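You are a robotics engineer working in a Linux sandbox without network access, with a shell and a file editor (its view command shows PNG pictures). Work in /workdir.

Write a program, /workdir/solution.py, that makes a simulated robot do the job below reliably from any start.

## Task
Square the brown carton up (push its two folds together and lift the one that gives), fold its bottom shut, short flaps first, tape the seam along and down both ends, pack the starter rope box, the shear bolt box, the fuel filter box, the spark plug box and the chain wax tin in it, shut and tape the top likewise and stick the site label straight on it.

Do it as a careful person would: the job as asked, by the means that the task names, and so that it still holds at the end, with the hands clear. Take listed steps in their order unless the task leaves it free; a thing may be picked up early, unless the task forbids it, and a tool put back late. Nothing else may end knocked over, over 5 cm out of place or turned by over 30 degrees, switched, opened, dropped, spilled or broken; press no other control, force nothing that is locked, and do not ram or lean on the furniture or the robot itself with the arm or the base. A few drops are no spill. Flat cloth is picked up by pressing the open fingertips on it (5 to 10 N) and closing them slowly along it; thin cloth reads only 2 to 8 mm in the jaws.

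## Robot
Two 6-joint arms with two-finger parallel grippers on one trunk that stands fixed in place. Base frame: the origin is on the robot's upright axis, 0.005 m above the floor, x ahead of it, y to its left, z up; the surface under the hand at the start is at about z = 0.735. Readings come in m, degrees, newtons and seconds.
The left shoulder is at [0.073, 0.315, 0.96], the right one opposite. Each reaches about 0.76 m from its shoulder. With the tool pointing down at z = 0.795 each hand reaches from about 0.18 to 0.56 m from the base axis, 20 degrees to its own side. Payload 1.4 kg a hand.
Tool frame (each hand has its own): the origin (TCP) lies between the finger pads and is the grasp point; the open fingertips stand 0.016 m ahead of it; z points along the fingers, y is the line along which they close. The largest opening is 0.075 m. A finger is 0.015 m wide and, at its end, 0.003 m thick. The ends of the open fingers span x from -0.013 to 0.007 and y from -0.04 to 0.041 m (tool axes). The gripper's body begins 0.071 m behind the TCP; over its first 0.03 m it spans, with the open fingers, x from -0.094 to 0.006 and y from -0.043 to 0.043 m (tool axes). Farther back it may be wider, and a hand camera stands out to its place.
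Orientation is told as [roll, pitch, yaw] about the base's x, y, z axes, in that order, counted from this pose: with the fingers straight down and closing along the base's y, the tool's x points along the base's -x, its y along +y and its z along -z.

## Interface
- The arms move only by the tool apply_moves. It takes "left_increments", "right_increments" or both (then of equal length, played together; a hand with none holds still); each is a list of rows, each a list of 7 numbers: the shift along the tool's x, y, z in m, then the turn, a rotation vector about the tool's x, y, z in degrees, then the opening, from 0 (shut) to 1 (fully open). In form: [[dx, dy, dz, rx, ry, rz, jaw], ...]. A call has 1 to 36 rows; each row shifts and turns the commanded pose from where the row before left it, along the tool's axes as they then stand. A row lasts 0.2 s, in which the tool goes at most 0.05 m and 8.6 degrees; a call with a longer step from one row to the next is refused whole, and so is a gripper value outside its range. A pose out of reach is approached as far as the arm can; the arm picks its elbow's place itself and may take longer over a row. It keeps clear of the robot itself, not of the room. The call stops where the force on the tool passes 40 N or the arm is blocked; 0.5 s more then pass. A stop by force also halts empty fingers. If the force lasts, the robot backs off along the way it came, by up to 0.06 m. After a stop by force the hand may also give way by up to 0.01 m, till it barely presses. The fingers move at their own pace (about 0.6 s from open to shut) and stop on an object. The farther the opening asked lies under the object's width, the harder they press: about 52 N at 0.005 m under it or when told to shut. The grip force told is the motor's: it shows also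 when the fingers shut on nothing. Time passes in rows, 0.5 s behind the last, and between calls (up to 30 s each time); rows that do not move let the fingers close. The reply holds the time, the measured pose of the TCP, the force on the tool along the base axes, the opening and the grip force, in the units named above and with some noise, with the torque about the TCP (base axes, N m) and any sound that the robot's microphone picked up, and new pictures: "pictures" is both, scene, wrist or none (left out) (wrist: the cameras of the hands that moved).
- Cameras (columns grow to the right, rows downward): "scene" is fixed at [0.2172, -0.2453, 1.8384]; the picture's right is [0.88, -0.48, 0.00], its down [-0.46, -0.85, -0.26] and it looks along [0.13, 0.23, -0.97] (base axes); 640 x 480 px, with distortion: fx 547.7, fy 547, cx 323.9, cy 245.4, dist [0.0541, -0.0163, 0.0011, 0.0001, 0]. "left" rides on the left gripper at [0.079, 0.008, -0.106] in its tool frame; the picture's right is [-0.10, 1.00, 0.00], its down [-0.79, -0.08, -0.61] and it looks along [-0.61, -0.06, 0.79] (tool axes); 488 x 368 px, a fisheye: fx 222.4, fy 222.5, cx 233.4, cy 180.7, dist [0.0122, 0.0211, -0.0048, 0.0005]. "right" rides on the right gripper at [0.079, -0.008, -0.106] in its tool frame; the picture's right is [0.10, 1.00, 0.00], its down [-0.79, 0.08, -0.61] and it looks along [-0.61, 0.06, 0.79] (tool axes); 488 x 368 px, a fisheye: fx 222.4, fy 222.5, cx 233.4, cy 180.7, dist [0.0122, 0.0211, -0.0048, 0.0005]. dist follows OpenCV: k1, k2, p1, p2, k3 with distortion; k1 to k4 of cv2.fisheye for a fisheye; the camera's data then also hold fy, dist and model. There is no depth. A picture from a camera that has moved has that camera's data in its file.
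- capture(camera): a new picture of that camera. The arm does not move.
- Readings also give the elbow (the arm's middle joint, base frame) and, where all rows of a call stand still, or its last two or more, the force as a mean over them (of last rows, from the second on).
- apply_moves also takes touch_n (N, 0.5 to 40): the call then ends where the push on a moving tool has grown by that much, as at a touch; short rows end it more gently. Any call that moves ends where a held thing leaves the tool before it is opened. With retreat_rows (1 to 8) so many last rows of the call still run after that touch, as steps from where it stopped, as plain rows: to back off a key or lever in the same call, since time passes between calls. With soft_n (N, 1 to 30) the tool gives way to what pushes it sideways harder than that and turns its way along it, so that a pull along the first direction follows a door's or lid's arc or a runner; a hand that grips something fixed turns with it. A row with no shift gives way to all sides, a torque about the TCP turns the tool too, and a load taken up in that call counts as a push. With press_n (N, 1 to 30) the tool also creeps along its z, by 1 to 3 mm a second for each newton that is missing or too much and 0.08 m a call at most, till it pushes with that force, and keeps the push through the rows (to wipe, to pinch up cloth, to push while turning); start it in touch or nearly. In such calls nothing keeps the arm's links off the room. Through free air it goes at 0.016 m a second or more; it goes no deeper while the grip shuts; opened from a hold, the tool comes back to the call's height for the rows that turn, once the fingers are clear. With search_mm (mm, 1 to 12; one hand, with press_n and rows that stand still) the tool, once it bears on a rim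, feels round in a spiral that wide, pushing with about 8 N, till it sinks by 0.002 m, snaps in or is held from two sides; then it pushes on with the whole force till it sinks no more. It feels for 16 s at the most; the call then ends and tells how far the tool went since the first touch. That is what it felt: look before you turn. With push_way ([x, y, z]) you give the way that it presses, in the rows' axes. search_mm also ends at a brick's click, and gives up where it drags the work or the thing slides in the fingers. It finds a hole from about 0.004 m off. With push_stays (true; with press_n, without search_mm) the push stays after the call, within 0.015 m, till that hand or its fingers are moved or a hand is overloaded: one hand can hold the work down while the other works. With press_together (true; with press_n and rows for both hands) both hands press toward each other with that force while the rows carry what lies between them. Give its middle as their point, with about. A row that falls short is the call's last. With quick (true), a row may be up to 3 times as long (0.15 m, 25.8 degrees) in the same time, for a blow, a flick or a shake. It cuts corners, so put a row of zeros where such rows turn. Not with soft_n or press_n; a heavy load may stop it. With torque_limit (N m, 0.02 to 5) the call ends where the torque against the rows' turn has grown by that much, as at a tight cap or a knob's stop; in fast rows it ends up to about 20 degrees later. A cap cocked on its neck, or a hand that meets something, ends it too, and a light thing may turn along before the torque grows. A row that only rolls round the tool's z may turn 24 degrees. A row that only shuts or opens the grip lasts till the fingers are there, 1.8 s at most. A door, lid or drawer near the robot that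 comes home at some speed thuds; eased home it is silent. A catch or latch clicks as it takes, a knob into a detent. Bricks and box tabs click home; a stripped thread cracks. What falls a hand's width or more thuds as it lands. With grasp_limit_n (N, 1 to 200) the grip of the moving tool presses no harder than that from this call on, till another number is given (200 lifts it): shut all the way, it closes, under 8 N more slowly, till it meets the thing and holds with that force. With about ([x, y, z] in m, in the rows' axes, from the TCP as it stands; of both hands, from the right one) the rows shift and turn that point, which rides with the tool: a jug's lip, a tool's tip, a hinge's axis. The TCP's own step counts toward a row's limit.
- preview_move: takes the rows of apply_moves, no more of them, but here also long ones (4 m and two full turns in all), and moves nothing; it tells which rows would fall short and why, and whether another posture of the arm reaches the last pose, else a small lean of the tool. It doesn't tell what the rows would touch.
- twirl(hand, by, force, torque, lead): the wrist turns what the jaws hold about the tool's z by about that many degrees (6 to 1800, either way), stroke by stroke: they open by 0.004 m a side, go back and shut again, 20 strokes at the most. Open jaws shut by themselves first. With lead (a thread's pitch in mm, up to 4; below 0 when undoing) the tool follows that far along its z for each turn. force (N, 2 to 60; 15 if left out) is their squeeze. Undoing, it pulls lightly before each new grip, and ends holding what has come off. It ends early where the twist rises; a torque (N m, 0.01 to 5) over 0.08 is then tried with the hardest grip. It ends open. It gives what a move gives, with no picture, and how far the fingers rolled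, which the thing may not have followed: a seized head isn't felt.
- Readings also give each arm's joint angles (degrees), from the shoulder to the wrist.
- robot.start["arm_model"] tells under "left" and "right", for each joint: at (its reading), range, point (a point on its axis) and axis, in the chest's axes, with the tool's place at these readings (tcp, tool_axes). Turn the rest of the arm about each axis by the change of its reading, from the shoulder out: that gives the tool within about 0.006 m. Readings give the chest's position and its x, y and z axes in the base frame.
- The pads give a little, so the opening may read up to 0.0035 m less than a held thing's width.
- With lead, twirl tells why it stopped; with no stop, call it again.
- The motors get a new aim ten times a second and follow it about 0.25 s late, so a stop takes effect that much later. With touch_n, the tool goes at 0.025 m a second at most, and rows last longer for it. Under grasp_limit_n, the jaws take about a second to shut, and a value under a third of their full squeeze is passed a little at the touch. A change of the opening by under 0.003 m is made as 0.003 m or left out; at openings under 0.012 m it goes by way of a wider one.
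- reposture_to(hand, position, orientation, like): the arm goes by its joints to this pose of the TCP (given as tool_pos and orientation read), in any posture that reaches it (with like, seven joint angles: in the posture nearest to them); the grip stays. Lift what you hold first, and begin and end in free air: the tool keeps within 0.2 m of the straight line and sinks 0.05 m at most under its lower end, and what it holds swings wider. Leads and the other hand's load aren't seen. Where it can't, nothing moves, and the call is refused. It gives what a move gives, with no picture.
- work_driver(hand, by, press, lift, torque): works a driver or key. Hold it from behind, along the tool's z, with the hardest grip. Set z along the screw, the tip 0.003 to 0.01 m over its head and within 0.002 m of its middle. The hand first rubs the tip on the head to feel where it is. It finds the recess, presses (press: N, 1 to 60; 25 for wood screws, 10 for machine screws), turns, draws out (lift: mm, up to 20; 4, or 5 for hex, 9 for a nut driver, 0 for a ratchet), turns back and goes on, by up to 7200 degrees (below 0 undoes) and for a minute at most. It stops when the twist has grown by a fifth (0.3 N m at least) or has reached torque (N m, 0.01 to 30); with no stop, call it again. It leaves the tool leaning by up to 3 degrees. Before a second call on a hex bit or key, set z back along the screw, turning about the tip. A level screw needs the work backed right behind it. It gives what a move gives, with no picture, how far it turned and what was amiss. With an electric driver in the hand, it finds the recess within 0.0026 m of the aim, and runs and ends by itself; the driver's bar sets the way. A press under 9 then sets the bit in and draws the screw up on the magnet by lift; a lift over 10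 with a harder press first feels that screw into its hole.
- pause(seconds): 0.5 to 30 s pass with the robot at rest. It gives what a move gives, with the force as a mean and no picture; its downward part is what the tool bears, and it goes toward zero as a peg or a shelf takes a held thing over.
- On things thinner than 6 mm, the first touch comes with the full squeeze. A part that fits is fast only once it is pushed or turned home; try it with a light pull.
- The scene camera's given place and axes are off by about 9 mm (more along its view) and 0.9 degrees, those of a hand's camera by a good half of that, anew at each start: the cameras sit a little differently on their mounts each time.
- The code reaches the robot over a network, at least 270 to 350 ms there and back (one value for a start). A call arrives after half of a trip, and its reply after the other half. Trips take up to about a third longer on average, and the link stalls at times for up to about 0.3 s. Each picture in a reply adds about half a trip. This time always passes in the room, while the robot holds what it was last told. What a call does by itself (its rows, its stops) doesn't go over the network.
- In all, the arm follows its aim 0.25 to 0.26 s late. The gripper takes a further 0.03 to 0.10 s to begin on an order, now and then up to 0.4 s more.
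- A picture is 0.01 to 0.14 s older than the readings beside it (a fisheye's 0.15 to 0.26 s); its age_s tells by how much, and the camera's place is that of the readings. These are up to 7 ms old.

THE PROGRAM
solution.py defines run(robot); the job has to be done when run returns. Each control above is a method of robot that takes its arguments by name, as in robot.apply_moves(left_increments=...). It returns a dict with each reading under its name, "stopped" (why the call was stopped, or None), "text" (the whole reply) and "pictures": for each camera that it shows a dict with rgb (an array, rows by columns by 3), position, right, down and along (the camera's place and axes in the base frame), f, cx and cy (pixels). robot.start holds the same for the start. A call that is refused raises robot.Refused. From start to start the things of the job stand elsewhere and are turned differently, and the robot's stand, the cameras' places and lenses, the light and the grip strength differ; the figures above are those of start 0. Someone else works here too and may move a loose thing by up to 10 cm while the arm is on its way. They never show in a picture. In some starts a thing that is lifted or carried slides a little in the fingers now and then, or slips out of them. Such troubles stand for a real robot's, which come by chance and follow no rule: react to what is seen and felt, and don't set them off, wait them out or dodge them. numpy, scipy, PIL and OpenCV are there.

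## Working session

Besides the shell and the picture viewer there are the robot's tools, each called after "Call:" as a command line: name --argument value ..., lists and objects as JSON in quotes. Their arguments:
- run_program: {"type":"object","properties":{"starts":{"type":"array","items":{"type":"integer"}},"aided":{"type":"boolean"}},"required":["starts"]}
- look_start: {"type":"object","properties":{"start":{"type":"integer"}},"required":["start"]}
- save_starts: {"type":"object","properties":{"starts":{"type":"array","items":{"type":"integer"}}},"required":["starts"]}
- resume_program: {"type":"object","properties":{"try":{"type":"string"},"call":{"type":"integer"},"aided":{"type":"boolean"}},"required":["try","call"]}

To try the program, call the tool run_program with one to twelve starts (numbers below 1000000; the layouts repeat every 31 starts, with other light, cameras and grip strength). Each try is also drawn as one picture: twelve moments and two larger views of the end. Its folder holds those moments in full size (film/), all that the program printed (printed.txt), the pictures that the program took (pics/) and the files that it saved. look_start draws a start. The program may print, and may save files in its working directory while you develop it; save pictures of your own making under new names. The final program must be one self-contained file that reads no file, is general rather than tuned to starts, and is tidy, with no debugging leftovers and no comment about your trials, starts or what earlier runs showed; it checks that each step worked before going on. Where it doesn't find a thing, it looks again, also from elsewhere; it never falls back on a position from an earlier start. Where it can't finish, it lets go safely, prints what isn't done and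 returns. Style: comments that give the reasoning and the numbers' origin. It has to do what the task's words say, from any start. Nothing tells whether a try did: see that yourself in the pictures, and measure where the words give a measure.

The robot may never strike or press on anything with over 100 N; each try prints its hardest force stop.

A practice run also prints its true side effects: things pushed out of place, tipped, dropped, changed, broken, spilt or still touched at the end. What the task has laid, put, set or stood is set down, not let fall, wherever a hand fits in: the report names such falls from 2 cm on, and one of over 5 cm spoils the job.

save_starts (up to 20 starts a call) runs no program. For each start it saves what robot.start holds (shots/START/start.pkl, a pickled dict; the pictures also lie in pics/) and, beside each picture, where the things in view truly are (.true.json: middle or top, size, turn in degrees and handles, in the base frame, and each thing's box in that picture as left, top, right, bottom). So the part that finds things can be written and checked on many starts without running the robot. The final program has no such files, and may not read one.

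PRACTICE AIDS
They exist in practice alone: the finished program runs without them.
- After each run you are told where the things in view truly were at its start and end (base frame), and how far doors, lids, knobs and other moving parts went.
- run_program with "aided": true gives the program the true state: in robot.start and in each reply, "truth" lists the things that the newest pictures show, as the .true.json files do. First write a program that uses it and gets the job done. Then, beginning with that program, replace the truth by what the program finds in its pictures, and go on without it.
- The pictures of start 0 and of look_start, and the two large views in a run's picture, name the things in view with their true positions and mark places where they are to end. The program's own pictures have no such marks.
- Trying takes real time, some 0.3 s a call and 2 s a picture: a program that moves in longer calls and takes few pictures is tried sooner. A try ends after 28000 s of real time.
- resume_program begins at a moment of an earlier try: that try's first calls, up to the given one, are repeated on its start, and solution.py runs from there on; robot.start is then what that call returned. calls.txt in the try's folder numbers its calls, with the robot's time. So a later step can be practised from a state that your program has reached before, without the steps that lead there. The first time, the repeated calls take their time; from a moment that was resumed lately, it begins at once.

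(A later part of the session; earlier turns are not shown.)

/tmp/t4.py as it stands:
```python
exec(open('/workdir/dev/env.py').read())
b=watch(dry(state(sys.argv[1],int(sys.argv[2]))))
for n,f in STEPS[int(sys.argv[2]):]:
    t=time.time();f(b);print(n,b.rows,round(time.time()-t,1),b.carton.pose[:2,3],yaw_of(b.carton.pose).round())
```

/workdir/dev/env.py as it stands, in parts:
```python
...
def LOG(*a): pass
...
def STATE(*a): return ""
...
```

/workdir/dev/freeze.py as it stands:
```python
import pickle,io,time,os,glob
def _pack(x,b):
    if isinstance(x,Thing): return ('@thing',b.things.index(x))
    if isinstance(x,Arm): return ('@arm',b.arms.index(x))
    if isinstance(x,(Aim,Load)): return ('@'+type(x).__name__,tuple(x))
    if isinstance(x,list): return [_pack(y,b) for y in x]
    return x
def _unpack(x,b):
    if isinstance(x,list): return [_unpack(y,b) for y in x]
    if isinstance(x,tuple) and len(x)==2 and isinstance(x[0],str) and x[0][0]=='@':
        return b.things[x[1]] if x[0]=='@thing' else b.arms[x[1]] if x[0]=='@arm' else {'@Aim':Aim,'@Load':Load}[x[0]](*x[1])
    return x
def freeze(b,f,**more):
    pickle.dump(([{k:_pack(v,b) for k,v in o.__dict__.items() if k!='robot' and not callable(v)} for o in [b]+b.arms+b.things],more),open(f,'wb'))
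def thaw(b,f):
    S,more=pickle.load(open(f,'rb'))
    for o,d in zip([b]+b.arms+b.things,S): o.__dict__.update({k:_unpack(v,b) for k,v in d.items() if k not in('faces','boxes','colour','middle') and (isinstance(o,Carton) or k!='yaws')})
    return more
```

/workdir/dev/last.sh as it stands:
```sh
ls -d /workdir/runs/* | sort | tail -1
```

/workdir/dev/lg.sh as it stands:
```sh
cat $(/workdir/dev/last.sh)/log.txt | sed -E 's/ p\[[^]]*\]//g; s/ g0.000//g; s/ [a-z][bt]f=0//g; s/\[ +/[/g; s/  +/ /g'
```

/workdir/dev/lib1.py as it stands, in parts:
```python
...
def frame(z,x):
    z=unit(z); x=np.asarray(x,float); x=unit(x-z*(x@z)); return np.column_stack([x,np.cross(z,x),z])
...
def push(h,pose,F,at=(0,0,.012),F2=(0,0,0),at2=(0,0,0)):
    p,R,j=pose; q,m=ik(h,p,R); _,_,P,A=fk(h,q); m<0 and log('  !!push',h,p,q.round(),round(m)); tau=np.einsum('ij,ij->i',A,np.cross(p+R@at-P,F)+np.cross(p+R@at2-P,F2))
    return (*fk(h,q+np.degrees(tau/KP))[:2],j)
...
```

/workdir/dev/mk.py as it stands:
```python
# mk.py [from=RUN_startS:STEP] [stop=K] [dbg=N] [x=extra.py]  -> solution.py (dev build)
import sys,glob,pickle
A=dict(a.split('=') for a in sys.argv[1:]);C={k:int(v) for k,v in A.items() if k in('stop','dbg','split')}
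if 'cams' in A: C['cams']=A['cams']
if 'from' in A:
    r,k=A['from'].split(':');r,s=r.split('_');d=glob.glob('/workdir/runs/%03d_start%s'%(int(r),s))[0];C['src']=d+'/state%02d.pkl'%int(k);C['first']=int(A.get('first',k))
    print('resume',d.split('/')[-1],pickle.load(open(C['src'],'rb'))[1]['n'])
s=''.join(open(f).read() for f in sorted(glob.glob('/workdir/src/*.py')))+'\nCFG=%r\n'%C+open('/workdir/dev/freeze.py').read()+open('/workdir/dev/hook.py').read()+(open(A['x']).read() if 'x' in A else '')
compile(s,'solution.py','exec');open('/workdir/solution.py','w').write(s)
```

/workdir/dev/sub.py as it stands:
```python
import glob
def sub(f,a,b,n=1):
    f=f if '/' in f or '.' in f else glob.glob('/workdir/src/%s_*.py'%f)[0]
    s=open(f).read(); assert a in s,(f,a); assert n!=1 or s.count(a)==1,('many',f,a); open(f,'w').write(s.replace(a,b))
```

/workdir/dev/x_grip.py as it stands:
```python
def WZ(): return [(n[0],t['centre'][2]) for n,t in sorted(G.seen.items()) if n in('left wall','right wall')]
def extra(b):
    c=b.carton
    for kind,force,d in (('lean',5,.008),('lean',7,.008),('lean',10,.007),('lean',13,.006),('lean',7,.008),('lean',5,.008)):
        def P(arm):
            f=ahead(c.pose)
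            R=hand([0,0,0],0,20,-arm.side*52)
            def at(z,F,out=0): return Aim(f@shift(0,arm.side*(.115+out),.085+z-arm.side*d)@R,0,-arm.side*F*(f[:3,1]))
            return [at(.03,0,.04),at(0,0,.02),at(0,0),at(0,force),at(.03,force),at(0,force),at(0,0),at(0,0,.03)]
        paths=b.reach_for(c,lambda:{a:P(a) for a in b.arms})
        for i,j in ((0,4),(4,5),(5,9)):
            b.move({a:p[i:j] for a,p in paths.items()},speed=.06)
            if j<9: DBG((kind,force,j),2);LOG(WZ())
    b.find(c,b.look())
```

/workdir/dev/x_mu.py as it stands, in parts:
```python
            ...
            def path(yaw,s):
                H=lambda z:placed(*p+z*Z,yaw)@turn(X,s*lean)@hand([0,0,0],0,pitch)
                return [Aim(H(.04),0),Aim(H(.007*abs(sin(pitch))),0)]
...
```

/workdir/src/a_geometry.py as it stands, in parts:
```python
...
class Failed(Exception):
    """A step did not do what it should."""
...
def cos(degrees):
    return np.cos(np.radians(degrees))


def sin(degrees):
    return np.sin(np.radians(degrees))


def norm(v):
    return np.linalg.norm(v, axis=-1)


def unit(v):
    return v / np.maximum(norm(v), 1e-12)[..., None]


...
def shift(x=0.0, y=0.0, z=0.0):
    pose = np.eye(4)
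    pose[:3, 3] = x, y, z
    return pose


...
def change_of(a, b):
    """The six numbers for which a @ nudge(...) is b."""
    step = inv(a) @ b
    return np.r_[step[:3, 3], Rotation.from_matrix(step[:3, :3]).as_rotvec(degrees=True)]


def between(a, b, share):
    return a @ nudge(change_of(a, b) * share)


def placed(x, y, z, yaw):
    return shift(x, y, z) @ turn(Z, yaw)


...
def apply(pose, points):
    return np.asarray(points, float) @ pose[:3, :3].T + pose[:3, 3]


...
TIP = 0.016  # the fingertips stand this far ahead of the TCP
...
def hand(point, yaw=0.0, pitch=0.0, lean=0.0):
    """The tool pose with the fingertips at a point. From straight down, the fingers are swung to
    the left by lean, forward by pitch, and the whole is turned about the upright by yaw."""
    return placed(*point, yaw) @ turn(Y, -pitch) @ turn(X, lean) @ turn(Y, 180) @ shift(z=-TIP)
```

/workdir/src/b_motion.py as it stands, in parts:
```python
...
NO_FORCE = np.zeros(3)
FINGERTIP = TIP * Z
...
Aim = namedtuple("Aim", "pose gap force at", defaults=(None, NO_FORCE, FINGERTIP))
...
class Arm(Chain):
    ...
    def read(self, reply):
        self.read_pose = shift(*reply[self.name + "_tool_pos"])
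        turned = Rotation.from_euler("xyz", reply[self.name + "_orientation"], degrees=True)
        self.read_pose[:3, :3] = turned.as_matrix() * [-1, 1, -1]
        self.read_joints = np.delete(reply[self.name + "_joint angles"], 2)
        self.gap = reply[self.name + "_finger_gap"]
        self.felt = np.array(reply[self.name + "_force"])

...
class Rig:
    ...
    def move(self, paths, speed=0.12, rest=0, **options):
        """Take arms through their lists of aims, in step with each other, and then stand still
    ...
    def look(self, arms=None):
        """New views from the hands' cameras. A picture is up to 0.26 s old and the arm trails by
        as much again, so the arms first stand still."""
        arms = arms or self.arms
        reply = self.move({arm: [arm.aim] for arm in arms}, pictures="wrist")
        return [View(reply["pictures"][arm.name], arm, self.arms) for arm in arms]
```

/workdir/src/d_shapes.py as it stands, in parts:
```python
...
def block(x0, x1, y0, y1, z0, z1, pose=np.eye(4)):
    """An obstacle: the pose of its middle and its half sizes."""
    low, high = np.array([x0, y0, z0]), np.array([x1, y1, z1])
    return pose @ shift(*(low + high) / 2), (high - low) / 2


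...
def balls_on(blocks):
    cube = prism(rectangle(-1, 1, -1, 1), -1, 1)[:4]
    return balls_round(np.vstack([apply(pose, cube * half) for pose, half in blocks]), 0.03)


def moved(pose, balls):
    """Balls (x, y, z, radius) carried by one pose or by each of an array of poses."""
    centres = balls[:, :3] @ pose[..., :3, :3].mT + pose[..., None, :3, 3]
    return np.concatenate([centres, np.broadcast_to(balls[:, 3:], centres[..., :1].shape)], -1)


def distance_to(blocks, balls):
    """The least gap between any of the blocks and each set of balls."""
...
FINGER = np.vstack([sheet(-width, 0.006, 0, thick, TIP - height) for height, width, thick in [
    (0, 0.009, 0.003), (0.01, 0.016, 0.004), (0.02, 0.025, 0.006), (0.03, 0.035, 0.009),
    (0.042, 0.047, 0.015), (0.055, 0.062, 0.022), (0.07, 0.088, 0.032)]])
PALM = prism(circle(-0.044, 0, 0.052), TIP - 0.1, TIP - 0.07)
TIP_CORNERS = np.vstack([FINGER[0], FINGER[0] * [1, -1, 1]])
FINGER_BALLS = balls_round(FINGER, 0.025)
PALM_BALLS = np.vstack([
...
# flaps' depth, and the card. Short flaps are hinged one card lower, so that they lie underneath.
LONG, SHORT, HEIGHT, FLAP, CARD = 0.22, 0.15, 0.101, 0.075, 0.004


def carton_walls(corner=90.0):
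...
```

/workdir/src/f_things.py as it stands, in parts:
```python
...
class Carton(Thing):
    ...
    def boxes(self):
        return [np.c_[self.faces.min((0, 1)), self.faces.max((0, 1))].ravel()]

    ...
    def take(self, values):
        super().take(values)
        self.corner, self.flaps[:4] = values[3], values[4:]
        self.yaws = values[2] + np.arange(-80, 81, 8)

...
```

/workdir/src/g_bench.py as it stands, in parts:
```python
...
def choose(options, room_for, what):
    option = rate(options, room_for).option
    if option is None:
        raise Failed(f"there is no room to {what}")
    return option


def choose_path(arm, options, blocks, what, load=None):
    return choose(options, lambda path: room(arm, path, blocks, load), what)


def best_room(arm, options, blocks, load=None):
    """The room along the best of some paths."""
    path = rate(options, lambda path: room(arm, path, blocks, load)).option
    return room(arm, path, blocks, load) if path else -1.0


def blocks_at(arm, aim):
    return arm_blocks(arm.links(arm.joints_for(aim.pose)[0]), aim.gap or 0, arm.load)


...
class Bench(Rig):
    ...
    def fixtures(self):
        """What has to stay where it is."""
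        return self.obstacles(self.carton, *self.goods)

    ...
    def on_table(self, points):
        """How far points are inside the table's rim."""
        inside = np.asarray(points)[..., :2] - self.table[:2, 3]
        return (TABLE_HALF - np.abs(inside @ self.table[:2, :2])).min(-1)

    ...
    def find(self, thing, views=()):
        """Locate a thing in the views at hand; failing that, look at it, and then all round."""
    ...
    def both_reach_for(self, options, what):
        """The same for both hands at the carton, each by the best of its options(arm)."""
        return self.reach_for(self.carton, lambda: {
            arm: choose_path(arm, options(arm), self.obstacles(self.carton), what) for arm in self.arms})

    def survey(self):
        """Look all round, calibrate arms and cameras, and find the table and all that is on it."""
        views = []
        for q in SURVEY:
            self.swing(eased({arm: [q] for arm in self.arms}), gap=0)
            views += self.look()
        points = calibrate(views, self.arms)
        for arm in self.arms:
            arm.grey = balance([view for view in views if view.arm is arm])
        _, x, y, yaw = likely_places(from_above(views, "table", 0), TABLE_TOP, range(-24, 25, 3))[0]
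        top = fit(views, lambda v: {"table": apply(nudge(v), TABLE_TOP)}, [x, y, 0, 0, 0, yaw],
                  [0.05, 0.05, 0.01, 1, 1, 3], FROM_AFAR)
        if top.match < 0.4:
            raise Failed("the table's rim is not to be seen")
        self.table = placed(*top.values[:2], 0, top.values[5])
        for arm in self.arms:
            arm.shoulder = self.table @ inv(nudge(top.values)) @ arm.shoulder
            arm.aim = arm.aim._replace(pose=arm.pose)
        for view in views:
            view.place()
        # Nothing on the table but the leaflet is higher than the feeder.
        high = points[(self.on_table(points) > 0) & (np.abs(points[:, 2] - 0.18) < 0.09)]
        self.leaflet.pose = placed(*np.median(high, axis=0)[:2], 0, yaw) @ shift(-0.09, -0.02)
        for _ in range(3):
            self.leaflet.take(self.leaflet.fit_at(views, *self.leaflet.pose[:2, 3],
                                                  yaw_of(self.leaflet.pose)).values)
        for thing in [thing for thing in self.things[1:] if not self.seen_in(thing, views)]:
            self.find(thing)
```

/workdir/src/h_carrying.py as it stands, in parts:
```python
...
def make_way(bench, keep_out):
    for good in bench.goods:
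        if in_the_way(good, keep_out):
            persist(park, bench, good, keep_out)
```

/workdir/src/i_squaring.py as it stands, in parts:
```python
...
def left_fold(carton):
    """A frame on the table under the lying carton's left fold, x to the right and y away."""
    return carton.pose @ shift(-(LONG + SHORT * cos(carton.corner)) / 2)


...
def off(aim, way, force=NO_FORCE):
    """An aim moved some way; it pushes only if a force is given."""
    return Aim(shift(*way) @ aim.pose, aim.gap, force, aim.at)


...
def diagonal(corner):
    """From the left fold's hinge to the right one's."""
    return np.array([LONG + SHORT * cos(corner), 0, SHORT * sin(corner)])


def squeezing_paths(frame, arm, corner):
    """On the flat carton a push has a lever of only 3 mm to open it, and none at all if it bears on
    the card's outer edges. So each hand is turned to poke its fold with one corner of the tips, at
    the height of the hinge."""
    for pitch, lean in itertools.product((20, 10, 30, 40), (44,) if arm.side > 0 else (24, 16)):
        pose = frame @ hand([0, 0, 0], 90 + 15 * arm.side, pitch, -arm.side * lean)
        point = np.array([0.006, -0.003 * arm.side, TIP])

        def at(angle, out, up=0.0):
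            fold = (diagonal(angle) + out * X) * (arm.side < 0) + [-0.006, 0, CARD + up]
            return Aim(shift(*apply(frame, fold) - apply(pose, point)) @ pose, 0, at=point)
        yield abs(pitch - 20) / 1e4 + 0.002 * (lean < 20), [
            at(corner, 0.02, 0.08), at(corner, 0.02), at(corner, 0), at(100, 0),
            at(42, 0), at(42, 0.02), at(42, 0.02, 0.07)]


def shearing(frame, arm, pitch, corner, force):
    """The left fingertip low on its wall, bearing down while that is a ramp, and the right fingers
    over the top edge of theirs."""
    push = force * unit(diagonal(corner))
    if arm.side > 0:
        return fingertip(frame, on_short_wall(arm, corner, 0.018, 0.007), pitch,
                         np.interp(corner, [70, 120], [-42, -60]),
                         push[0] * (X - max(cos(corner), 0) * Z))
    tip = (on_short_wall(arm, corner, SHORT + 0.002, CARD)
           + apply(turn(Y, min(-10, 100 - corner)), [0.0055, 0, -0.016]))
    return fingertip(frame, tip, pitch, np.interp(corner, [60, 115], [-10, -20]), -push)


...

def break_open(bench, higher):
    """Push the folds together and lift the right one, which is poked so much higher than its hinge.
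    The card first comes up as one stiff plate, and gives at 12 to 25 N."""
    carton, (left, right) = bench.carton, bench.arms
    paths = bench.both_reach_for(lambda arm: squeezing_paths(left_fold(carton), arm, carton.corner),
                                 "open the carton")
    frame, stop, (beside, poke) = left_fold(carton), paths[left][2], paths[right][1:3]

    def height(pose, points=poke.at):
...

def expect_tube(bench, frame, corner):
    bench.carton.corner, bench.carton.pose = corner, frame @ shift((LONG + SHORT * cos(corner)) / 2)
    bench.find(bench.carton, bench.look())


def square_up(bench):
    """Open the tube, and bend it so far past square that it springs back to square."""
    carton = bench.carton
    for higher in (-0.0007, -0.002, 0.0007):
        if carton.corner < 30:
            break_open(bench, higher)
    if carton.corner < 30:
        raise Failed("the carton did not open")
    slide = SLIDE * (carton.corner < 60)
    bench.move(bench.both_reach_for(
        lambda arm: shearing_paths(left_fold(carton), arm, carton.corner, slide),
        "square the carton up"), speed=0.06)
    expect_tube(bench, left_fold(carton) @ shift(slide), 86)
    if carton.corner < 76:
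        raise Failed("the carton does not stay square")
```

Call:
resume_program --try "043_start20" --call 31 --aided true

```text
start 20: the program ran to its end; ended at 213 s after 59 calls; force stops 0; side effects: none; picture: runs/061_start20/film.png
truly, at the start (base frame, m): brown carton middle [0.407, -0.016, 0.738], turned -91.0 degrees; starter rope box middle [0.445, 0.27, 0.748], turned 92.0 degrees; brown carton inside top [0.363, -0.015, 0.815], turned -91.0 degrees; shear bolt box middle [0.314, 0.344, 0.751], turned -160.0 degrees; fuel filter box middle [0.381, 0.162, 0.755], turned -12.0 degrees; spark plug box middle [0.392, 0.389, 0.749], turned 100.0 degrees; chain wax tin middle [0.289, -0.526, 0.754], turned -5.0 degrees; site label middle [0.517, 0.196, 0.811], turned -91.0 degrees; brown carton back bottom flap middle [0.315, -0.164, 0.747], turned to 0.0 degrees (shut 90.0, open 0.0); brown carton front bottom flap middle [0.319, -0.014, 0.738], turned to 0.0 degrees (shut 90.0, open 0.0); brown carton back wall middle [0.404, -0.166, 0.747], turned to 178.0 degrees (shut 90.0, open 0.0); brown carton left bottom flap middle [0.323, 0.021, 0.744], turned to 0.0 degrees (shut 90.0, open 0.0); brown carton left wall middle [0.408, 0.019, 0.744], turned to 2.0 degrees (shut 90.0, open 0.0); brown carton back top flap middle [0.493, -0.168, 0.747], turned to 0.0 degrees (shut 90.0, open 0.0); brown carton front top flap middle [0.496, -0.018, 0.738], turned to 0.0 degrees (shut 90.0, open 0.0); brown carton left top flap middle [0.493, 0.017, 0.744], turned to 0.0 degrees (shut 90.0, open 0.0)
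truly, at the end (base frame, m): brown carton middle [0.395, 0.048, 0.738], turned -102.0 degrees; starter rope box middle [0.445, 0.27, 0.748], turned 92.0 degrees; brown carton inside top [0.351, 0.058, 0.815], turned -102.0 degrees; shear bolt box middle [0.314, 0.344, 0.751], turned -160.0 degrees; fuel filter box middle [0.496, 0.388, 0.755], turned 12.0 degrees; spark plug box middle [0.392, 0.389, 0.749], turned 100.0 degrees; chain wax tin middle [0.289, -0.526, 0.754], turned -5.0 degrees; site label middle [0.518, 0.196, 0.811], turned -91.0 degrees; brown carton left wall middle [0.402, 0.083, 0.744], turned to 2.0 degrees (shut 90.0, open 0.0); brown carton right wall middle [0.356, -0.133, 0.741], turned to 2.0 degrees (shut 90.0, open 0.0); brown carton right bottom flap middle [0.273, -0.115, 0.741], turned to -0.0 degrees (shut 90.0, open 0.0); brown carton left bottom flap middle [0.319, 0.1, 0.744], turned to 0.0 degrees (shut 90.0, open 0.0); brown carton back wall middle [0.363, -0.098, 0.747], turned to 178.0 degrees (shut 90.0, open 0.0); brown carton left top flap middle [0.485, 0.065, 0.744], turned to 0.4 degrees (shut 90.0, open 0.0); label feeder middle [0.544, 0.196, 0.774], turned -91.0 degrees; brown carton back bottom flap middle [0.276, -0.08, 0.747], turned to 0.0 degrees (shut 90.0, open 0.0)
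truly, parts that move: brown carton back bottom flap turns from 90 (shut) to 0 (open) degrees: 0 at the start, 0 to 0 on the way, 0 at the end; brown carton front bottom flap turns from 90 (shut) to 0 (open) degrees: 0 at the start, 0 to 0 on the way, 0 at the end; brown carton back wall turns from 90 (shut) to 0 (open) degrees: 178 at the start, 168.9 to 178 on the way, 178 at the end; brown carton left bottom flap turns from 90 (shut) to 0 (open) degrees: 0 at the start, 0 to 0.1 on the way, 0 at the end; brown carton left wall turns from 90 (shut) to 0 (open) degrees: 2 at the start, 2 to 11.1 on the way, 2 at the end; brown carton back top flap turns from 90 (shut) to 0 (open) degrees: 0 at the start, 0 to 0 on the way, 0 at the end; brown carton front top flap turns from 90 (shut) to 0 (open) degrees: 0 at the start, 0 to 0 on the way, 0 at the end; brown carton left top flap turns from 90 (shut) to 0 (open) degrees: 0 at the start, 0 to 0.7 on the way, 0.4 at the end
FAIL a move ended early (out of reach)
```

```bash
cd /workdir && dev/lg.sh | grep -v fit | sed 's/array//g'
```

```text
((15, 20, 44), (-12, 20, 24))
 [([-6.4, 1.1]), ([375.9, 5.1])] [360.1 6. ] [359.9 5.8]
 18 11.1 [([-7.2, 1.1]), ([355.8, 28.9])]
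((15, 20, 44), (-12, 27, 24))
 [([-5.6, 0.9]), ([374.8, 7. ])] [361.8 7.6] [361. 7.4]
 12 8.2 [([-4.8, 0.6]), ([359. , 29.8])]
((15, 20, 44), (-12, 35, 24))
 [([-4.2, 0.5]), ([374.7, 8.7])] [362.5 9. ] [362. 8.8]
 12 10.1 [([-3.6, 1.2]), ([359.8, 29.6])]
((15, 20, 56), (-12, 27, 24))
 [([-4.3, 21.9]), ([375.3, 6.8])] [358.1 7.8] [342. 13.1]
 6 2 [([-5.5, 21.3]), ([339.7, 36.4])]
((-12, 8, 44), (-12, 27, 24))
 [([-3. , 44.3]), ([376.8, 6.7])] [365.2 6.3] [361.5 8.1]
 24 9.3 [([0.8, 45.2]), ([340.7, 26.6])]
((15, 35, 44), (-12, 27, 15))
 !! #87 {'right hand out of reach, approached as far as the arm can': "row 8 (row 8: the arm would meet the robot's body; short by 0.006 m and 1.0 degrees)"} |l e[-6 0 -2] 1d F[0 0 4] g0 |r e[-5 -1 -1] 1d F[-2 -2 8] g0
 FAILED #89 a move ended early (out of reach)
move:305 <- _mv:1757 <- extra:1807 <- run:1792
 > fail #90 t=212 |l e[-1 1 -2] 0d F[1 1 0] g0 |r e[-1 -1 -1] 0d F[-2 0 3] g0 brown=[0.395, 0.048] -102
```

```bash
cd /workdir && python3 - <<'E'
import sys;sys.path.insert(0,'dev')
from sub import sub
s=open('src/i_squaring.py').read()
a=s.index('def squeezing_paths(');b=s.index('def shearing(')
s=s[:a]+'''def squeezing_paths(frame, arm, corner):
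    """On the flat carton a push has a lever of only 3 mm to open it, and none at all if it bears on
    the card's outer edges. So each hand pokes its fold with one corner of its tips, tilted such that
    this is as high as the hinge when they stand on the table: 4 mm on the left, 9 mm on the right.
    Once the tube is ajar, the right fingers push with their side instead."""
    if arm.side > 0:
        tilts, point = [(20, -44), (10, -44), (30, -44), (40, -46)], [0.006, -0.002, TIP]
    elif corner < AJAR:
        tilts, point = [(31, 24), (34, 16), (27, 30)], [-0.009, 0.002, TIP]
    else:
        tilts, point = [(20, -10), (10, -10), (30, -10)], [0, 0.004, TIP - 0.01]
    for k, tilt in enumerate(tilts):
        pose = frame @ hand([0, 0, 0], 103, *tilt)

        def at(angle, out, up=0.0):
            fold = -0.004 * X if arm.side > 0 else diagonal(angle) + out * X
            place = apply(frame, fold + (CARD + up) * Z)
            return Aim(shift(*place - apply(pose, point)) @ pose, 0, at=np.array(point))
        yield k / 1000, [at(corner, 0.007, 0.08), at(corner, 0.007), at(corner, -0.008), at(100, -0.004),
                         at(42, 0), at(42, 0.02), at(42, 0.02, 0.07)]


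'''+s[b:]
a=s.index('def break_open(');b=s.index('def expect_tube(')
s=s[:a]+'''def break_open(bench):
    """Push the folds together and lift the right one. The card first comes up as one stiff plate,
    and gives at 12 to 20 N."""
    carton, (left, right) = bench.carton, bench.arms
    paths = bench.both_reach_for(lambda arm: squeezing_paths(left_fold(carton), arm, carton.corner),
                                 "open the carton")
    frame, stop, (beside, poke) = left_fold(carton), paths[left][2], paths[right][1:3]
    way, flat = frame[:3, :3], carton.corner < AJAR
    bench.move({left: [stop, stop._replace(force=-4 * Z)],
                right: [beside, beside._replace(force=-3 * flat * Z)]}, speed=0.06)
    poke = off(poke, (right.pose - beside.pose)[2, 3] * Z, way @ [-2, 0, -1])
    bench.move({right: [poke]}, speed=0.02)

    def squeeze(*stages):
        """The left tips bear on the table, whose friction takes half the push."""
        bench.move({left: [stop._replace(force=way @ [force / 2, 0, -force / 2 - 2]) for _, force in stages],
                    right: [off(poke, way @ (fold - diagonal(carton.corner)), -force * way @ unit(fold))
                            for fold, force in stages]}, speed=0.05)
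        return norm(left.tip - right.tip)

    lying = diagonal(carton.corner)
    raised = unit(diagonal(36)) * norm(lying)
    rigid = squeeze((lying, 6), (raised, 7))
    gave = not flat or any(squeeze((raised, force)) < rigid - 0.008 for force in range(11, 27, 3))
    LOG('gave', gave, norm(bench.right.aim.force), STATE(bench))
    if gave:
        squeeze(*((diagonal(angle), force) for angle, force in
                  [(40, 7), (55, 5), (70, 4), (85, 4), (100, 4), (85, 2), (70, 1), (55, 0)]))
    else:
        squeeze((raised, 7), (lying, 6), (lying, 0))
    bench.move({arm: path[-3:] if gave else path[1::-1] for arm, path in paths.items()}, speed=0.07)
    expect_tube(bench, frame, 45 if gave else 2)


'''+s[b:]
s=s.replace('''    for higher in (-0.0007, -0.002, 0.0007):
        if carton.corner < 30:
            break_open(bench, higher)
''','''    for _ in range(3):
        if carton.corner < 30:
            break_open(bench)
''')
open('src/i_squaring.py','w').write(s)
sub('d','TIP_CORNERS = np.vstack([FINGER[0], FINGER[0] * [1, -1, 1]])\n','')
sub('d','0.101, 0.075, 0.004\n','0.101, 0.075, 0.004\nAJAR = 4.5  # flat, its walls meet at 2 degrees; pictures tell that angle to about 2 degrees\n')
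sub('f','self.corner, self.flaps[:4] = values[3], values[4:]','self.corner, self.flaps[:4] = values[3] if values[3] > AJAR else 2.0, values[4:]')
E
python3 /tmp/t4.py 43_20 2 2>&1 | grep -v '^  '; python3 dev/mk.py from=43_20:2 stop=3 dbg=2 x=dev/x_grip.py
```

```text
square the carton up 201 0.7 [ 0.393 -0.109] -90.0
Traceback (most recent call last):
Failed: there is no room to tip the carton
resume 043_start20 31
```

Call:
resume_program --try "043_start20" --call 31 --aided true

```text
start 20: the program ran to its end; ended at 141 s after 16 calls; force stops 0; side effects: none; picture: runs/062_start20/film.png
truly, at the start (base frame, m): brown carton middle [0.407, -0.016, 0.738], turned -91.0 degrees; starter rope box middle [0.445, 0.27, 0.748], turned 92.0 degrees; brown carton inside top [0.363, -0.015, 0.815], turned -91.0 degrees; shear bolt box middle [0.314, 0.344, 0.751], turned -160.0 degrees; fuel filter box middle [0.381, 0.162, 0.755], turned -12.0 degrees; spark plug box middle [0.392, 0.389, 0.749], turned 100.0 degrees; chain wax tin middle [0.289, -0.526, 0.754], turned -5.0 degrees; site label middle [0.517, 0.196, 0.811], turned -91.0 degrees; brown carton back bottom flap middle [0.315, -0.164, 0.747], turned to 0.0 degrees (shut 90.0, open 0.0); brown carton front bottom flap middle [0.319, -0.014, 0.738], turned to 0.0 degrees (shut 90.0, open 0.0); brown carton back wall middle [0.404, -0.166, 0.747], turned to 178.0 degrees (shut 90.0, open 0.0); brown carton left bottom flap middle [0.323, 0.021, 0.744], turned to 0.0 degrees (shut 90.0, open 0.0); brown carton left wall middle [0.408, 0.019, 0.744], turned to 2.0 degrees (shut 90.0, open 0.0); brown carton back top flap middle [0.493, -0.168, 0.747], turned to 0.0 degrees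 (shut 90.0, open 0.0); brown carton front top flap middle [0.496, -0.018, 0.738], turned to 0.0 degrees (shut 90.0, open 0.0); brown carton left top flap middle [0.493, 0.017, 0.744], turned to 0.0 degrees (shut 90.0, open 0.0)
truly, at the end (base frame, m): brown carton middle [0.404, -0.096, 0.738], turned -93.0 degrees; starter rope box middle [0.445, 0.27, 0.748], turned 92.0 degrees; brown carton inside top [0.359, -0.093, 0.815], turned -93.0 degrees; shear bolt box middle [0.314, 0.344, 0.751], turned -160.0 degrees; fuel filter box middle [0.496, 0.388, 0.755], turned 12.0 degrees; spark plug box middle [0.392, 0.389, 0.749], turned 100.0 degrees; chain wax tin middle [0.289, -0.526, 0.754], turned -5.0 degrees; site label middle [0.517, 0.196, 0.811], turned -91.0 degrees; brown carton left wall middle [0.408, -0.021, 0.806], turned to 60.8 degrees (shut 90.0, open 0.0); brown carton left bottom flap middle [0.323, -0.016, 0.806], turned to 0.0 degrees (shut 90.0, open 0.0); brown carton back wall middle [0.4, -0.169, 0.873], turned to 119.2 degrees (shut 90.0, open 0.0); brown carton right wall middle [0.396, -0.244, 0.805], turned to 60.8 degrees (shut 90.0, open 0.0); brown carton left top flap middle [0.493, -0.026, 0.806], turned to 0.0 degrees (shut 90.0, open 0.0); brown carton back bottom flap middle [0.311, -0.164, 0.873], turned to 0.0 degrees (shut 90.0, open 0.0); brown carton back top flap middle [0.488, -0.174, 0.873], turned to 0.0 degrees (shut 90.0, open 0.0); brown carton right bottom flap middle [0.311, -0.239, 0.804], turned to -0.0 degrees (shut 90.0, open 0.0)
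truly, parts that move: brown carton back bottom flap turns from 90 (shut) to 0 (open) degrees: 0 at the start, 0 to 0 on the way, 0 at the end; brown carton front bottom flap turns from 90 (shut) to 0 (open) degrees: 0 at the start, 0 to 0.1 on the way, 0.1 at the end; brown carton back wall turns from 90 (shut) to 0 (open) degrees: 178 at the start, 73.7 to 178 on the way, 119.2 at the end; brown carton left bottom flap turns from 90 (shut) to 0 (open) degrees: 0 at the start, 0 to 0 on the way, 0 at the end; brown carton left wall turns from 90 (shut) to 0 (open) degrees: 2 at the start, 2 to 106.3 on the way, 60.8 at the end; brown carton back top flap turns from 90 (shut) to 0 (open) degrees: 0 at the start, 0 to 0 on the way, 0 at the end; brown carton front top flap turns from 90 (shut) to 0 (open) degrees: 0 at the start, 0 to 0 on the way, 0 at the end; brown carton left top flap turns from 90 (shut) to 0 (open) degrees: 0 at the start, 0 to 0 on the way, 0 at the end
FAIL the carton does not stay square
```

```bash
cd /workdir && dev/lg.sh
```

```text
== 2 square the carton up #31 t=0
 fit #33 carton [0.392 -0.089] [-90 1 0 1 1 0] m0.95 958 d[-1 0 0] brown=[0.397, -0.015] -90
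gave True 14 |l e[-8 1 -4] 1d F[0 9 10] g0 |r e[-16 20 -4] 5d F[0 -11 6] g0
 fit #41 carton [0.391 -0.07 ] [-90 37 0 1 0 -1] m0.91 1097 d[0 -3 0] lw=37 brown=[0.398, -0.012] -90
 fit #43 carton [0.393 -0.069] [-90 36 0 1 0 -1] m0.92 911 d[1 1 0] lw=37 brown=[0.398, -0.012] -90
 fit #46 carton NO [0.399 -0.086] [-93 94 -1 1 0 -1] m0.37 1162 d[6 17 -4] lw=60 brown=[0.404, -0.096] -93
 fit #46 carton [0.398 -0.13 ] [-93 60 -1 1 2 -1] m0.80 1004 d[4 -27 -3] lw=60 brown=[0.404, -0.096] -93
 FAILED #46 the carton does not stay square
square_up:1559 <- run:1786
 > fail #47 t=141 |l e[-5 0 -2] 1d F[1 0 -2] g0 |r e[-1 0 2] 0d F[1 0 0] g0 lw=60 brown=[0.404, -0.096] -93
```

```bash
cd /workdir && python3 dev/mk.py from=43_20:2 stop=3 dbg=2 split=2 cams=wrist
```

```text
resume 043_start20 31
```

Call:
resume_program --try "043_start20" --call 31 --aided true

```text
start 20: the program ran to its end; ended at 171 s after 42 calls; force stops 0; side effects: none; picture: runs/063_start20/film.png
truly, at the start (base frame, m): brown carton middle [0.407, -0.016, 0.738], turned -91.0 degrees; starter rope box middle [0.445, 0.27, 0.748], turned 92.0 degrees; brown carton inside top [0.363, -0.015, 0.815], turned -91.0 degrees; shear bolt box middle [0.314, 0.344, 0.751], turned -160.0 degrees; fuel filter box middle [0.381, 0.162, 0.755], turned -12.0 degrees; spark plug box middle [0.392, 0.389, 0.749], turned 100.0 degrees; chain wax tin middle [0.289, -0.526, 0.754], turned -5.0 degrees; site label middle [0.517, 0.196, 0.811], turned -91.0 degrees; brown carton back bottom flap middle [0.315, -0.164, 0.747], turned to 0.0 degrees (shut 90.0, open 0.0); brown carton front bottom flap middle [0.319, -0.014, 0.738], turned to 0.0 degrees (shut 90.0, open 0.0); brown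 carton back wall middle [0.404, -0.166, 0.747], turned to 178.0 degrees (shut 90.0, open 0.0); brown carton left bottom flap middle [0.323, 0.021, 0.744], turned to 0.0 degrees (shut 90.0, open 0.0); brown carton left wall middle [0.408, 0.019, 0.744], turned to 2.0 degrees (shut 90.0, open 0.0); brown carton back top flap middle [0.493, -0.168, 0.747], turned to 0.0 degrees (shut 90.0, open 0.0); brown carton front top flap middle [0.496, -0.018, 0.738], turned to 0.0 degrees (shut 90.0, open 0.0); brown carton left top flap middle [0.493, 0.017, 0.744], turned to 0.0 degrees (shut 90.0, open 0.0)
truly, at the end (base frame, m): brown carton middle [0.403, -0.094, 0.738], turned -93.0 degrees; starter rope box middle [0.445, 0.27, 0.748], turned 92.0 degrees; shear bolt box middle [0.314, 0.344, 0.751], turned -160.0 degrees; fuel filter box middle [0.496, 0.388, 0.755], turned 12.0 degrees; spark plug box middle [0.392, 0.389, 0.749], turned 100.0 degrees; chain wax tin middle [0.289, -0.526, 0.754], turned -5.0 degrees; site label middle [0.517, 0.196, 0.811], turned -91.0 degrees; brown carton left wall middle [0.407, -0.005, 0.812], turned to 72.5 degrees (shut 90.0, open 0.0); brown carton left bottom flap middle [0.322, -0.001, 0.812], turned to 0.1 degrees (shut 90.0, open 0.0); brown carton left top flap middle [0.492, -0.009, 0.812], turned to 0.0 degrees (shut 90.0, open 0.0); brown carton right wall middle [0.396, -0.229, 0.811], turned to 72.5 degrees (shut 90.0, open 0.0); brown carton back wall middle [0.401, -0.139, 0.885], turned to 107.5 degrees (shut 90.0, open 0.0); brown carton right bottom flap middle [0.312, -0.224, 0.811], turned to -0.0 degrees (shut 90.0, open 0.0); brown carton right top flap middle [0.481, -0.233, 0.811], turned to -0.0 degrees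 (shut 90.0, open 0.0); brown carton back bottom flap middle [0.312, -0.135, 0.885], turned to 0.0 degrees (shut 90.0, open 0.0); brown carton back top flap middle [0.489, -0.144, 0.885], turned to 0.0 degrees (shut 90.0, open 0.0)
truly, parts that move: brown carton back bottom flap turns from 90 (shut) to 0 (open) degrees: 0 at the start, 0 to 0 on the way, 0 at the end; brown carton front bottom flap turns from 90 (shut) to 0 (open) degrees: 0 at the start, 0 to 0.3 on the way, 0.3 at the end; brown carton back wall turns from 90 (shut) to 0 (open) degrees: 178 at the start, 54.2 to 178 on the way, 107.5 at the end; brown carton left bottom flap turns from 90 (shut) to 0 (open) degrees: 0 at the start, 0 to 0.1 on the way, 0.1 at the end; brown carton left wall turns from 90 (shut) to 0 (open) degrees: 2 at the start, 2 to 125.8 on the way, 72.5 at the end; brown carton back top flap turns from 90 (shut) to 0 (open) degrees: 0 at the start, 0 to 0 on the way, 0 at the end; brown carton front top flap turns from 90 (shut) to 0 (open) degrees: 0 at the start, 0 to 0 on the way, 0 at the end; brown carton left top flap turns from 90 (shut) to 0 (open) degrees: 0 at the start, 0 to 0 on the way, 0 at the end
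FAIL the carton does not stay square
```

```bash
cd /workdir && dev/lg.sh | cut -c1-135
```

```text
== 2 square the carton up #31 t=0
 fit #33 carton [0.392 -0.088] [-90 1 0 1 1 0] m0.95 948 d[-1 1 0] brown=[0.397, -0.015] -90
gave True 14 |l e[-8 1 -4] 2d F[-1 10 11] g0 |r e[-18 19 -5] 5d F[1 -10 5] g0
 > 2/8 #40 t=112 |l e[-7 1 -4] 2d F[-3 4 4] g0 |r e[-3 5 0] 2d F[0 -3 0] g0 lw=59 brown=[0.398, -0.007] -90
 > 4/8 #42 t=116 |l e[-7 2 -4] 2d F[-2 3 3] g0 |r e[-8 4 -5] 2d F[-2 -3 -1] g0 lw=83 brown=[0.395, -0.008] -92
 > 6/8 #44 t=120 |l e[-7 2 -3] 2d F[-2 2 1] g0 |r e[-6 3 -3] 2d F[2 0 -1] g0 lw=84 brown=[0.395, -0.008] -91
 > 8/8 #46 t=124 |l e[-7 1 -3] 2d F[-2 0 0] g0 |r e[-3 1 -3] 1d F[0 0 1] g0 lw=57 brown=[0.398, -0.008] -90
 > 2/3 #48 t=127 |l e[2 -1 2] 0d F[0 -1 -2] g0 |r e[-2 2 -2] 1d F[-2 1 0] g0 lw=37 brown=[0.398, -0.011] -90
 > 3/3 #50 t=130 |l e[-1 0 1] 0d F[-1 0 -2] g0 |r e[-2 1 -1] 0d F[0 0 0] g0 lw=37 brown=[0.398, -0.011] -90
 fit #51 carton [0.392 -0.069] [-90 37 0 0 0 0] m0.90 1133 d[1 -2 0] lw=37 brown=[0.398, -0.011] -90
 fit #53 carton [0.394 -0.068] [-90 36 0 1 0 0] m0.92 939 d[2 0 0] lw=37 brown=[0.398, -0.011] -90
 > 2/18 #55 t=140 |l e[-1 0 0] 1d F[0 0 2] g0 |r e[-2 0 -1] 0d F[0 0 2] g0 lw=37 brown=[0.398, -0.011] -90
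 > 4/18 #57 t=143 |l e[-4 -1 -2] 1d F[-1 4 6] g0 |r e[-1 5 0] 1d F[-1 -5 1] g0 lw=37 brown=[0.398, -0.007] -90
 > 6/18 #59 t=146 |l e[-2 -3 1] 1d F[-1 1 -1] g0 |r e[0 6 0] 1d F[-3 -3 1] g0 lw=64 brown=[0.399, -0.009] -90
 > 8/18 #61 t=149 |l e[1 -2 2] 1d F[-2 3 1] g0 |r e[-2 5 -3] 2d F[-2 -4 0] g0 lw=88 brown=[0.399, -0.043] -90
 > 10/18 #63 t=152 |l e[2 -2 2] 1d F[-2 2 1] g0 |r e[-4 4 -5] 1d F[-3 -4 1] g0 lw=115 brown=[0.398, -0.089] -92
 > 12/18 #65 t=156 |l e[8 7 -2] 3d F[0 5 0] g0 |r e[0 -17 10] 4d F[-3 -8 6] g0 lw=125 brown=[0.403, -0.098] -95
 > 14/18 #67 t=160 |l e[-3 3 -3] 1d F[1 1 -2] g0 |r e[-3 -2 -1] 1d F[2 2 1] g0 lw=103 brown=[0.402, -0.094] -93
 > 16/18 #69 t=163 |l e[-2 2 -2] 1d F[1 0 -2] g0 |r e[-2 0 -1] 0d F[3 1 0] g0 lw=77 brown=[0.403, -0.094] -93
 > 18/18 #71 t=167 |l e[-4 0 -2] 1d F[-1 0 -1] g0 |r e[-1 1 -1] 0d F[0 0 -2] g0 lw=72 brown=[0.403, -0.094] -93
 fit #72 carton [0.398 -0.116] [-93 71 0 1 1 0] m0.75 954 d[3 -12 -3] lw=72 brown=[0.403, -0.094] -93
 FAILED #72 the carton does not stay square
square_up:1559 <- run:1786
 > fail #73 t=170 |l e[-4 0 -2] 1d F[-1 0 -2] g0 |r e[-1 1 -1] 0d F[-1 0 -2] g0 lw=72 brown=[0.403, -0.094] -93
```

```bash
cd /workdir && cat > src/i_squaring.py <<'E'


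# ---------------------------------------------------------------- squaring the carton up

# The carton lies on one long wall. Its left fold stays on the table; the right one rises. Shut
# fingertips hardly slide on card or table, so they land first, push only then, and follow the card.
FLAT = LONG + SHORT + CARD
# As the tube goes over to the left it is slid to the right, so that it stays above where it lay.
SLIDE = 0.085
# A crease springs back by some 50 degrees: from 135 to about square. The stages give the corner's
# angle, the share of the slide, and how hard the right fold is pushed to the left and down.
SQUARING = [(40, 0, 6.5, 2), (55, 0, 4.5, 2), (70, 0, 3.5, 2), (85, 0, 3.5, 2.5), (95, 0.5, 3, 3.5),
            (105, 1, 3, 4.5), (120, 1, 2.5, 5), (137, 1, 2, 5), (137, 1, 2, 6), (120, 1, 0, 1), (100, 1, 0, 0)]


def diagonal(corner):
    """From the left fold's hinge to the right one's."""
    return np.array([LONG + SHORT * cos(corner), 0, SHORT * sin(corner)])


def left_fold(pose, corner=2):
    """A frame on the table under the lying carton's left fold, x to the right and y away."""
    return pose @ shift(-diagonal(corner)[0] / 2)


def off(aim, way, force=NO_FORCE):
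    """An aim moved some way; it pushes only if a force is given."""
    return Aim(shift(*way) @ aim.pose, aim.gap, force, aim.at)


def touching(frame, place, attitude, point=FINGERTIP, force=NO_FORCE):
    """The aim that puts a point of the shut fingers at a place, all told in a frame."""
    return Aim(frame @ shift(*place - apply(attitude, point)) @ attitude, 0, frame[:3, :3] @ force,
               np.array(point))


def squaring_paths(frame, goal, corner, arm):
    """On the flat carton a push has a lever of only 3 mm to open it, and none at all if it bears on
    the card's outer edges. So each hand pokes its fold with one corner of its tips, tilted such that
    this is as high as the hinge when they stand on the table: 4 mm on the left, 9 mm on the right.
    On a tube that is ajar already, the right fingers push with their side instead."""
    stages = [(max(angle, corner), between(frame, goal, share), np.array([push, 0, press]))
              for angle, share, push, press in SQUARING]

    def stopping(pitch, lean):
        def at(there, x, z, force=NO_FORCE):
            return touching(there, [x, 0, z], hand(0 * Z, 103, pitch, lean), [0.006, -0.002, TIP], force)
        # The tips stand on the table while the wall is a ramp; later the hand draws back from it.
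        x = -0.004 - CARD * sin(corner)
        return [at(frame, x, 0.08), *[at(frame, x, 0.003)] * 2,
                *(at(there, x, 0.003, push[0] * (X - Z) / 2 - 2 * Z) if angle < 80 else
                  at(there, -0.007 - 0.0022 * max(angle - 100, 0), 0.012, push[0] * X * (angle < 110))
                  for angle, there, push in stages), at(goal, -0.04, 0.07)]

    def pushing(pitch, lean, point):
        def at(there, angle, x, z=0.0, force=NO_FORCE):
            return touching(there, diagonal(angle) + [x, 0, CARD + z], hand(0 * Z, 103, pitch, lean), point, force)
        return [at(frame, corner, 0.007, 0.08), at(frame, corner, 0.007), at(frame, corner, -0.008),
                *(at(there, angle, -0.004, 0, -push) for angle, there, push in stages),
                at(goal, 80, 0.03, 0.05)]

    if arm.side > 0:
        paths = [stopping(pitch, -44) for pitch in (20, 10, 30, 40)]
    elif corner < AJAR:
        paths = [pushing(*tilt, [-0.009, 0.002, TIP]) for tilt in ((31, 24), (34, 16), (27, 30))]
    else:
        paths = [pushing(pitch, -16, [0, 0.004, TIP - 0.012]) for pitch in (20, 30, 40, 50)]
    return [(k / 1000, path) for k, path in enumerate(paths)]


def sliding_paths(start, end, arm):
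    """A fingertip grips the card about three times as well as the table does."""
    for pitch, out in itertools.product((20, 30, 40), (0.15, 0.11)):
        def on(frame, height, force=NO_FORCE):
            return touching(frame, [-out * arm.side, -0.03, 0.013 + height], hand(0 * Z, 90, pitch), force=force)
        drag = 1.2 * unit(change_of(start, end)[:3]) - 2 * Z
        yield (pitch - 20) / 1e4 + (0.15 - out) / 50, [
            on(start, 0.09), on(start, 0), on(start, 0, -2 * Z), on(end, 0, drag), on(end, 0), on(end, 0.07)]


def squaring_options(pose, arm):
    return squaring_paths(left_fold(pose), left_fold(pose) @ shift(SLIDE), 2, arm)


def place_to_square_up(bench):
    """Where the flat carton should lie for both hands to have room at its folds."""
    carton, blocks = bench.carton, bench.fixtures()
    rim = balls_on([block(*carton.boxes[0])])

    def room_at(pose):
        # The near flaps may hang over the table's edge, but not the walls.
        spare = min(distance_to(blocks, moved(pose, rim)), bench.on_table(moved(pose, rim)).min() + 0.06)
        for arm in bench.arms:
            if spare > 0:
                spare = min(spare, best_room(arm, squaring_options(pose, arm), blocks) - 0.003)
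        return spare

    changes = itertools.product((0, -0.02, 0.02, -0.04, 0.04), (0, -0.025, -0.05, -0.075, -0.1, 0.025), (0, -8, 8))
    return choose([(np.hypot(x, y) / 50 + abs(yaw) / 8000 + 0.004 * bool(x or y or yaw),
                    carton.pose @ placed(x, y, 0, yaw)) for x, y, yaw in changes], room_at,
                  "square the carton up")


def make_room(bench):
    """Put aside what lies round the carton, and slide it clear of the feeder and the gun."""
    carton = bench.carton
    for _ in range(4):
        pose = place_to_square_up(bench)
        keep_out = [block(-FLAT / 2, FLAT / 2, -0.3, 0.17, -1, 1, each) for each in (carton.pose, pose)]
        for arm in bench.arms:
            for aim in choose_path(arm, squaring_options(pose, arm), bench.fixtures(), "square the carton up"):
                keep_out += blocks_at(arm, aim)
        make_way(bench, keep_out)
        if np.allclose(pose, carton.pose):
            return
        bench.move(bench.both_reach_for(lambda arm: sliding_paths(carton.pose, pose, arm),
                                        "slide the carton"), speed=0.06)
        carton.pose = pose
        bench.find(carton, bench.look())


def break_open(bench, stop, poke):
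    """Push the flat carton's folds together and lift the right one. The card first comes up as one
    stiff plate, and gives at 12 to 20 N. Tells whether it did."""
    left, right = bench.arms
    way = bench.carton.pose[:3, :3]
    bench.move({arm: [arm.aim._replace(force=-3.5 * Z)] for arm in bench.arms})
    poke = off(poke, (right.pose - right.aim.pose)[2, 3] * Z, way @ [-2, 0, -1])
    bench.move({right: [poke]}, speed=0.02)

    def squeeze(*stages):
        """The left tips bear on the table, whose friction takes half the push."""
        bench.move({left: [stop._replace(force=way @ (force * (X - Z) / 2 - 2 * Z)) for _, force in stages],
                    right: [off(poke, way @ (fold - flat), -force * way @ unit(fold))
                            for fold, force in stages]}, speed=0.05)
        return norm(left.tip - right.tip)

    flat = diagonal(2)
    raised = unit(diagonal(36)) * norm(flat)
    rigid = squeeze((flat, 6), (raised, 7))
    gave = any(squeeze((raised, force)) < rigid - 0.008 for force in range(11, 27, 3))
    LOG('gave', gave, norm(bench.right.aim.force), STATE(bench))
    if not gave:
        squeeze((raised, 7), (flat, 6), (flat, 0))
    return gave


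def square_up(bench):
    """Open the tube, and bend it so far past square that it springs back to square."""
    carton = bench.carton
    goal = left_fold(carton.pose, carton.corner) @ shift(SLIDE * (carton.corner < 45))
    for _ in range(4):
        paths = bench.both_reach_for(
            lambda arm: squaring_paths(left_fold(carton.pose, carton.corner), goal, carton.corner, arm),
            "square the carton up")
        bench.move({arm: path[:2] for arm, path in paths.items()}, speed=0.06)
        if carton.corner > AJAR or break_open(bench, *(path[2] for path in paths.values())):
            bench.move({arm: path[2 + (carton.corner < AJAR):] for arm, path in paths.items()}, speed=0.06)
            carton.corner, carton.pose = 85, goal @ shift(diagonal(85)[0] / 2)
        else:
            bench.move({arm: path[1::-1] for arm, path in paths.items()}, speed=0.06)
        bench.find(carton, bench.look())
        if carton.corner > 77:
            return
    raise Failed("the carton does not stay square")
E
python3 /tmp/t4.py 43_20 2 2>&1 | grep -v '^  [F ] '; python3 dev/mk.py from=43_20:2 stop=3 dbg=2 x=dev/x_grip.py
```

```text
square the carton up 138 0.3 [ 0.393 -0.106] -90.0
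Traceback (most recent call last):
  File "/tmp/t4.py", line 4, in <module>
  File "/workdir/src/z_run.py", line 8, in <lambda>
  File "/workdir/src/j_handling.py", line 35, in tip_over
  File "/workdir/src/g_bench.py", line 218, in both_reach_for
  File "/workdir/src/g_bench.py", line 207, in reach_for
  File "/workdir/src/g_bench.py", line 219, in <lambda>
  File "/workdir/src/g_bench.py", line 41, in choose_path
  File "/workdir/src/g_bench.py", line 36, in choose
Failed: there is no room to tip the carton
resume 043_start20 31
```

Call:
resume_program --try "043_start20" --call 31 --aided true

```text
start 20: the program ran to its end; ended at 182 s after 30 calls; force stops 0; side effects: none; picture: runs/064_start20/film.png
truly, at the start (base frame, m): brown carton middle [0.407, -0.016, 0.738], turned -91.0 degrees; starter rope box middle [0.445, 0.27, 0.748], turned 92.0 degrees; brown carton inside top [0.363, -0.015, 0.815], turned -91.0 degrees; shear bolt box middle [0.314, 0.344, 0.751], turned -160.0 degrees; fuel filter box middle [0.381, 0.162, 0.755], turned -12.0 degrees; spark plug box middle [0.392, 0.389, 0.749], turned 100.0 degrees; chain wax tin middle [0.289, -0.526, 0.754], turned -5.0 degrees; site label middle [0.517, 0.196, 0.811], turned -91.0 degrees; brown carton back bottom flap middle [0.315, -0.164, 0.747], turned to 0.0 degrees (shut 90.0, open 0.0); brown carton front bottom flap middle [0.319, -0.014, 0.738], turned to 0.0 degrees (shut 90.0, open 0.0); brown carton back wall middle [0.404, -0.166, 0.747], turned to 178.0 degrees (shut 90.0, open 0.0); brown carton left bottom flap middle [0.323, 0.021, 0.744], turned to 0.0 degrees (shut 90.0, open 0.0); brown carton left wall middle [0.408, 0.019, 0.744], turned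 to 2.0 degrees (shut 90.0, open 0.0); brown carton back top flap middle [0.493, -0.168, 0.747], turned to 0.0 degrees (shut 90.0, open 0.0); brown carton front top flap middle [0.496, -0.018, 0.738], turned to 0.0 degrees (shut 90.0, open 0.0); brown carton left top flap middle [0.493, 0.017, 0.744], turned to 0.0 degrees (shut 90.0, open 0.0)
truly, at the end (base frame, m): brown carton middle [0.395, -0.091, 0.738], turned -89.0 degrees; starter rope box middle [0.445, 0.27, 0.748], turned 92.0 degrees; brown carton inside top [0.351, -0.091, 0.815], turned -89.0 degrees; shear bolt box middle [0.314, 0.344, 0.751], turned -160.0 degrees; fuel filter box middle [0.496, 0.388, 0.755], turned 12.0 degrees; spark plug box middle [0.392, 0.389, 0.749], turned 100.0 degrees; chain wax tin middle [0.289, -0.526, 0.754], turned -5.0 degrees; site label middle [0.517, 0.196, 0.811], turned -91.0 degrees; brown carton left wall middle [0.395, -0.01, 0.809], turned to 65.2 degrees (shut 90.0, open 0.0); brown carton left bottom flap middle [0.31, -0.011, 0.809], turned to 0.0 degrees (shut 90.0, open 0.0); brown carton left top flap middle [0.479, -0.01, 0.809], turned to 0.0 degrees (shut 90.0, open 0.0); brown carton back wall middle [0.396, -0.154, 0.878], turned to 114.8 degrees (shut 90.0, open 0.0); brown carton right wall middle [0.397, -0.234, 0.807], turned to 65.2 degrees (shut 90.0, open 0.0); brown carton back bottom flap middle [0.307, -0.154, 0.878], turned to 0.1 degrees (shut 90.0, open 0.0); brown carton back top flap middle [0.485, -0.153, 0.878], turned to 0.1 degrees (shut 90.0, open 0.0); brown carton right bottom flap middle [0.312, -0.235, 0.807], turned to -0.0 degrees (shut 90.0, open 0.0)
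truly, parts that move: brown carton back bottom flap turns from 90 (shut) to 0 (open) degrees: 0 at the start, 0 to 0.1 on the way, 0.1 at the end; brown carton front bottom flap turns from 90 (shut) to 0 (open) degrees: 0 at the start, 0 to 0.4 on the way, 0.4 at the end; brown carton back wall turns from 90 (shut) to 0 (open) degrees: 178 at the start, 80 to 178 on the way, 114.8 at the end; brown carton left bottom flap turns from 90 (shut) to 0 (open) degrees: 0 at the start, 0 to 0 on the way, 0 at the end; brown carton left wall turns from 90 (shut) to 0 (open) degrees: 2 at the start, 2 to 100 on the way, 65.2 at the end; brown carton back top flap turns from 90 (shut) to 0 (open) degrees: 0 at the start, 0 to 0.1 on the way, 0.1 at the end; brown carton front top flap turns from 90 (shut) to 0 (open) degrees: 0 at the start, 0 to 0 on the way, 0 at the end; brown carton left top flap turns from 90 (shut) to 0 (open) degrees: 0 at the start, 0 to 0 on the way, 0 at the end
FAIL the carton does not stay square
```

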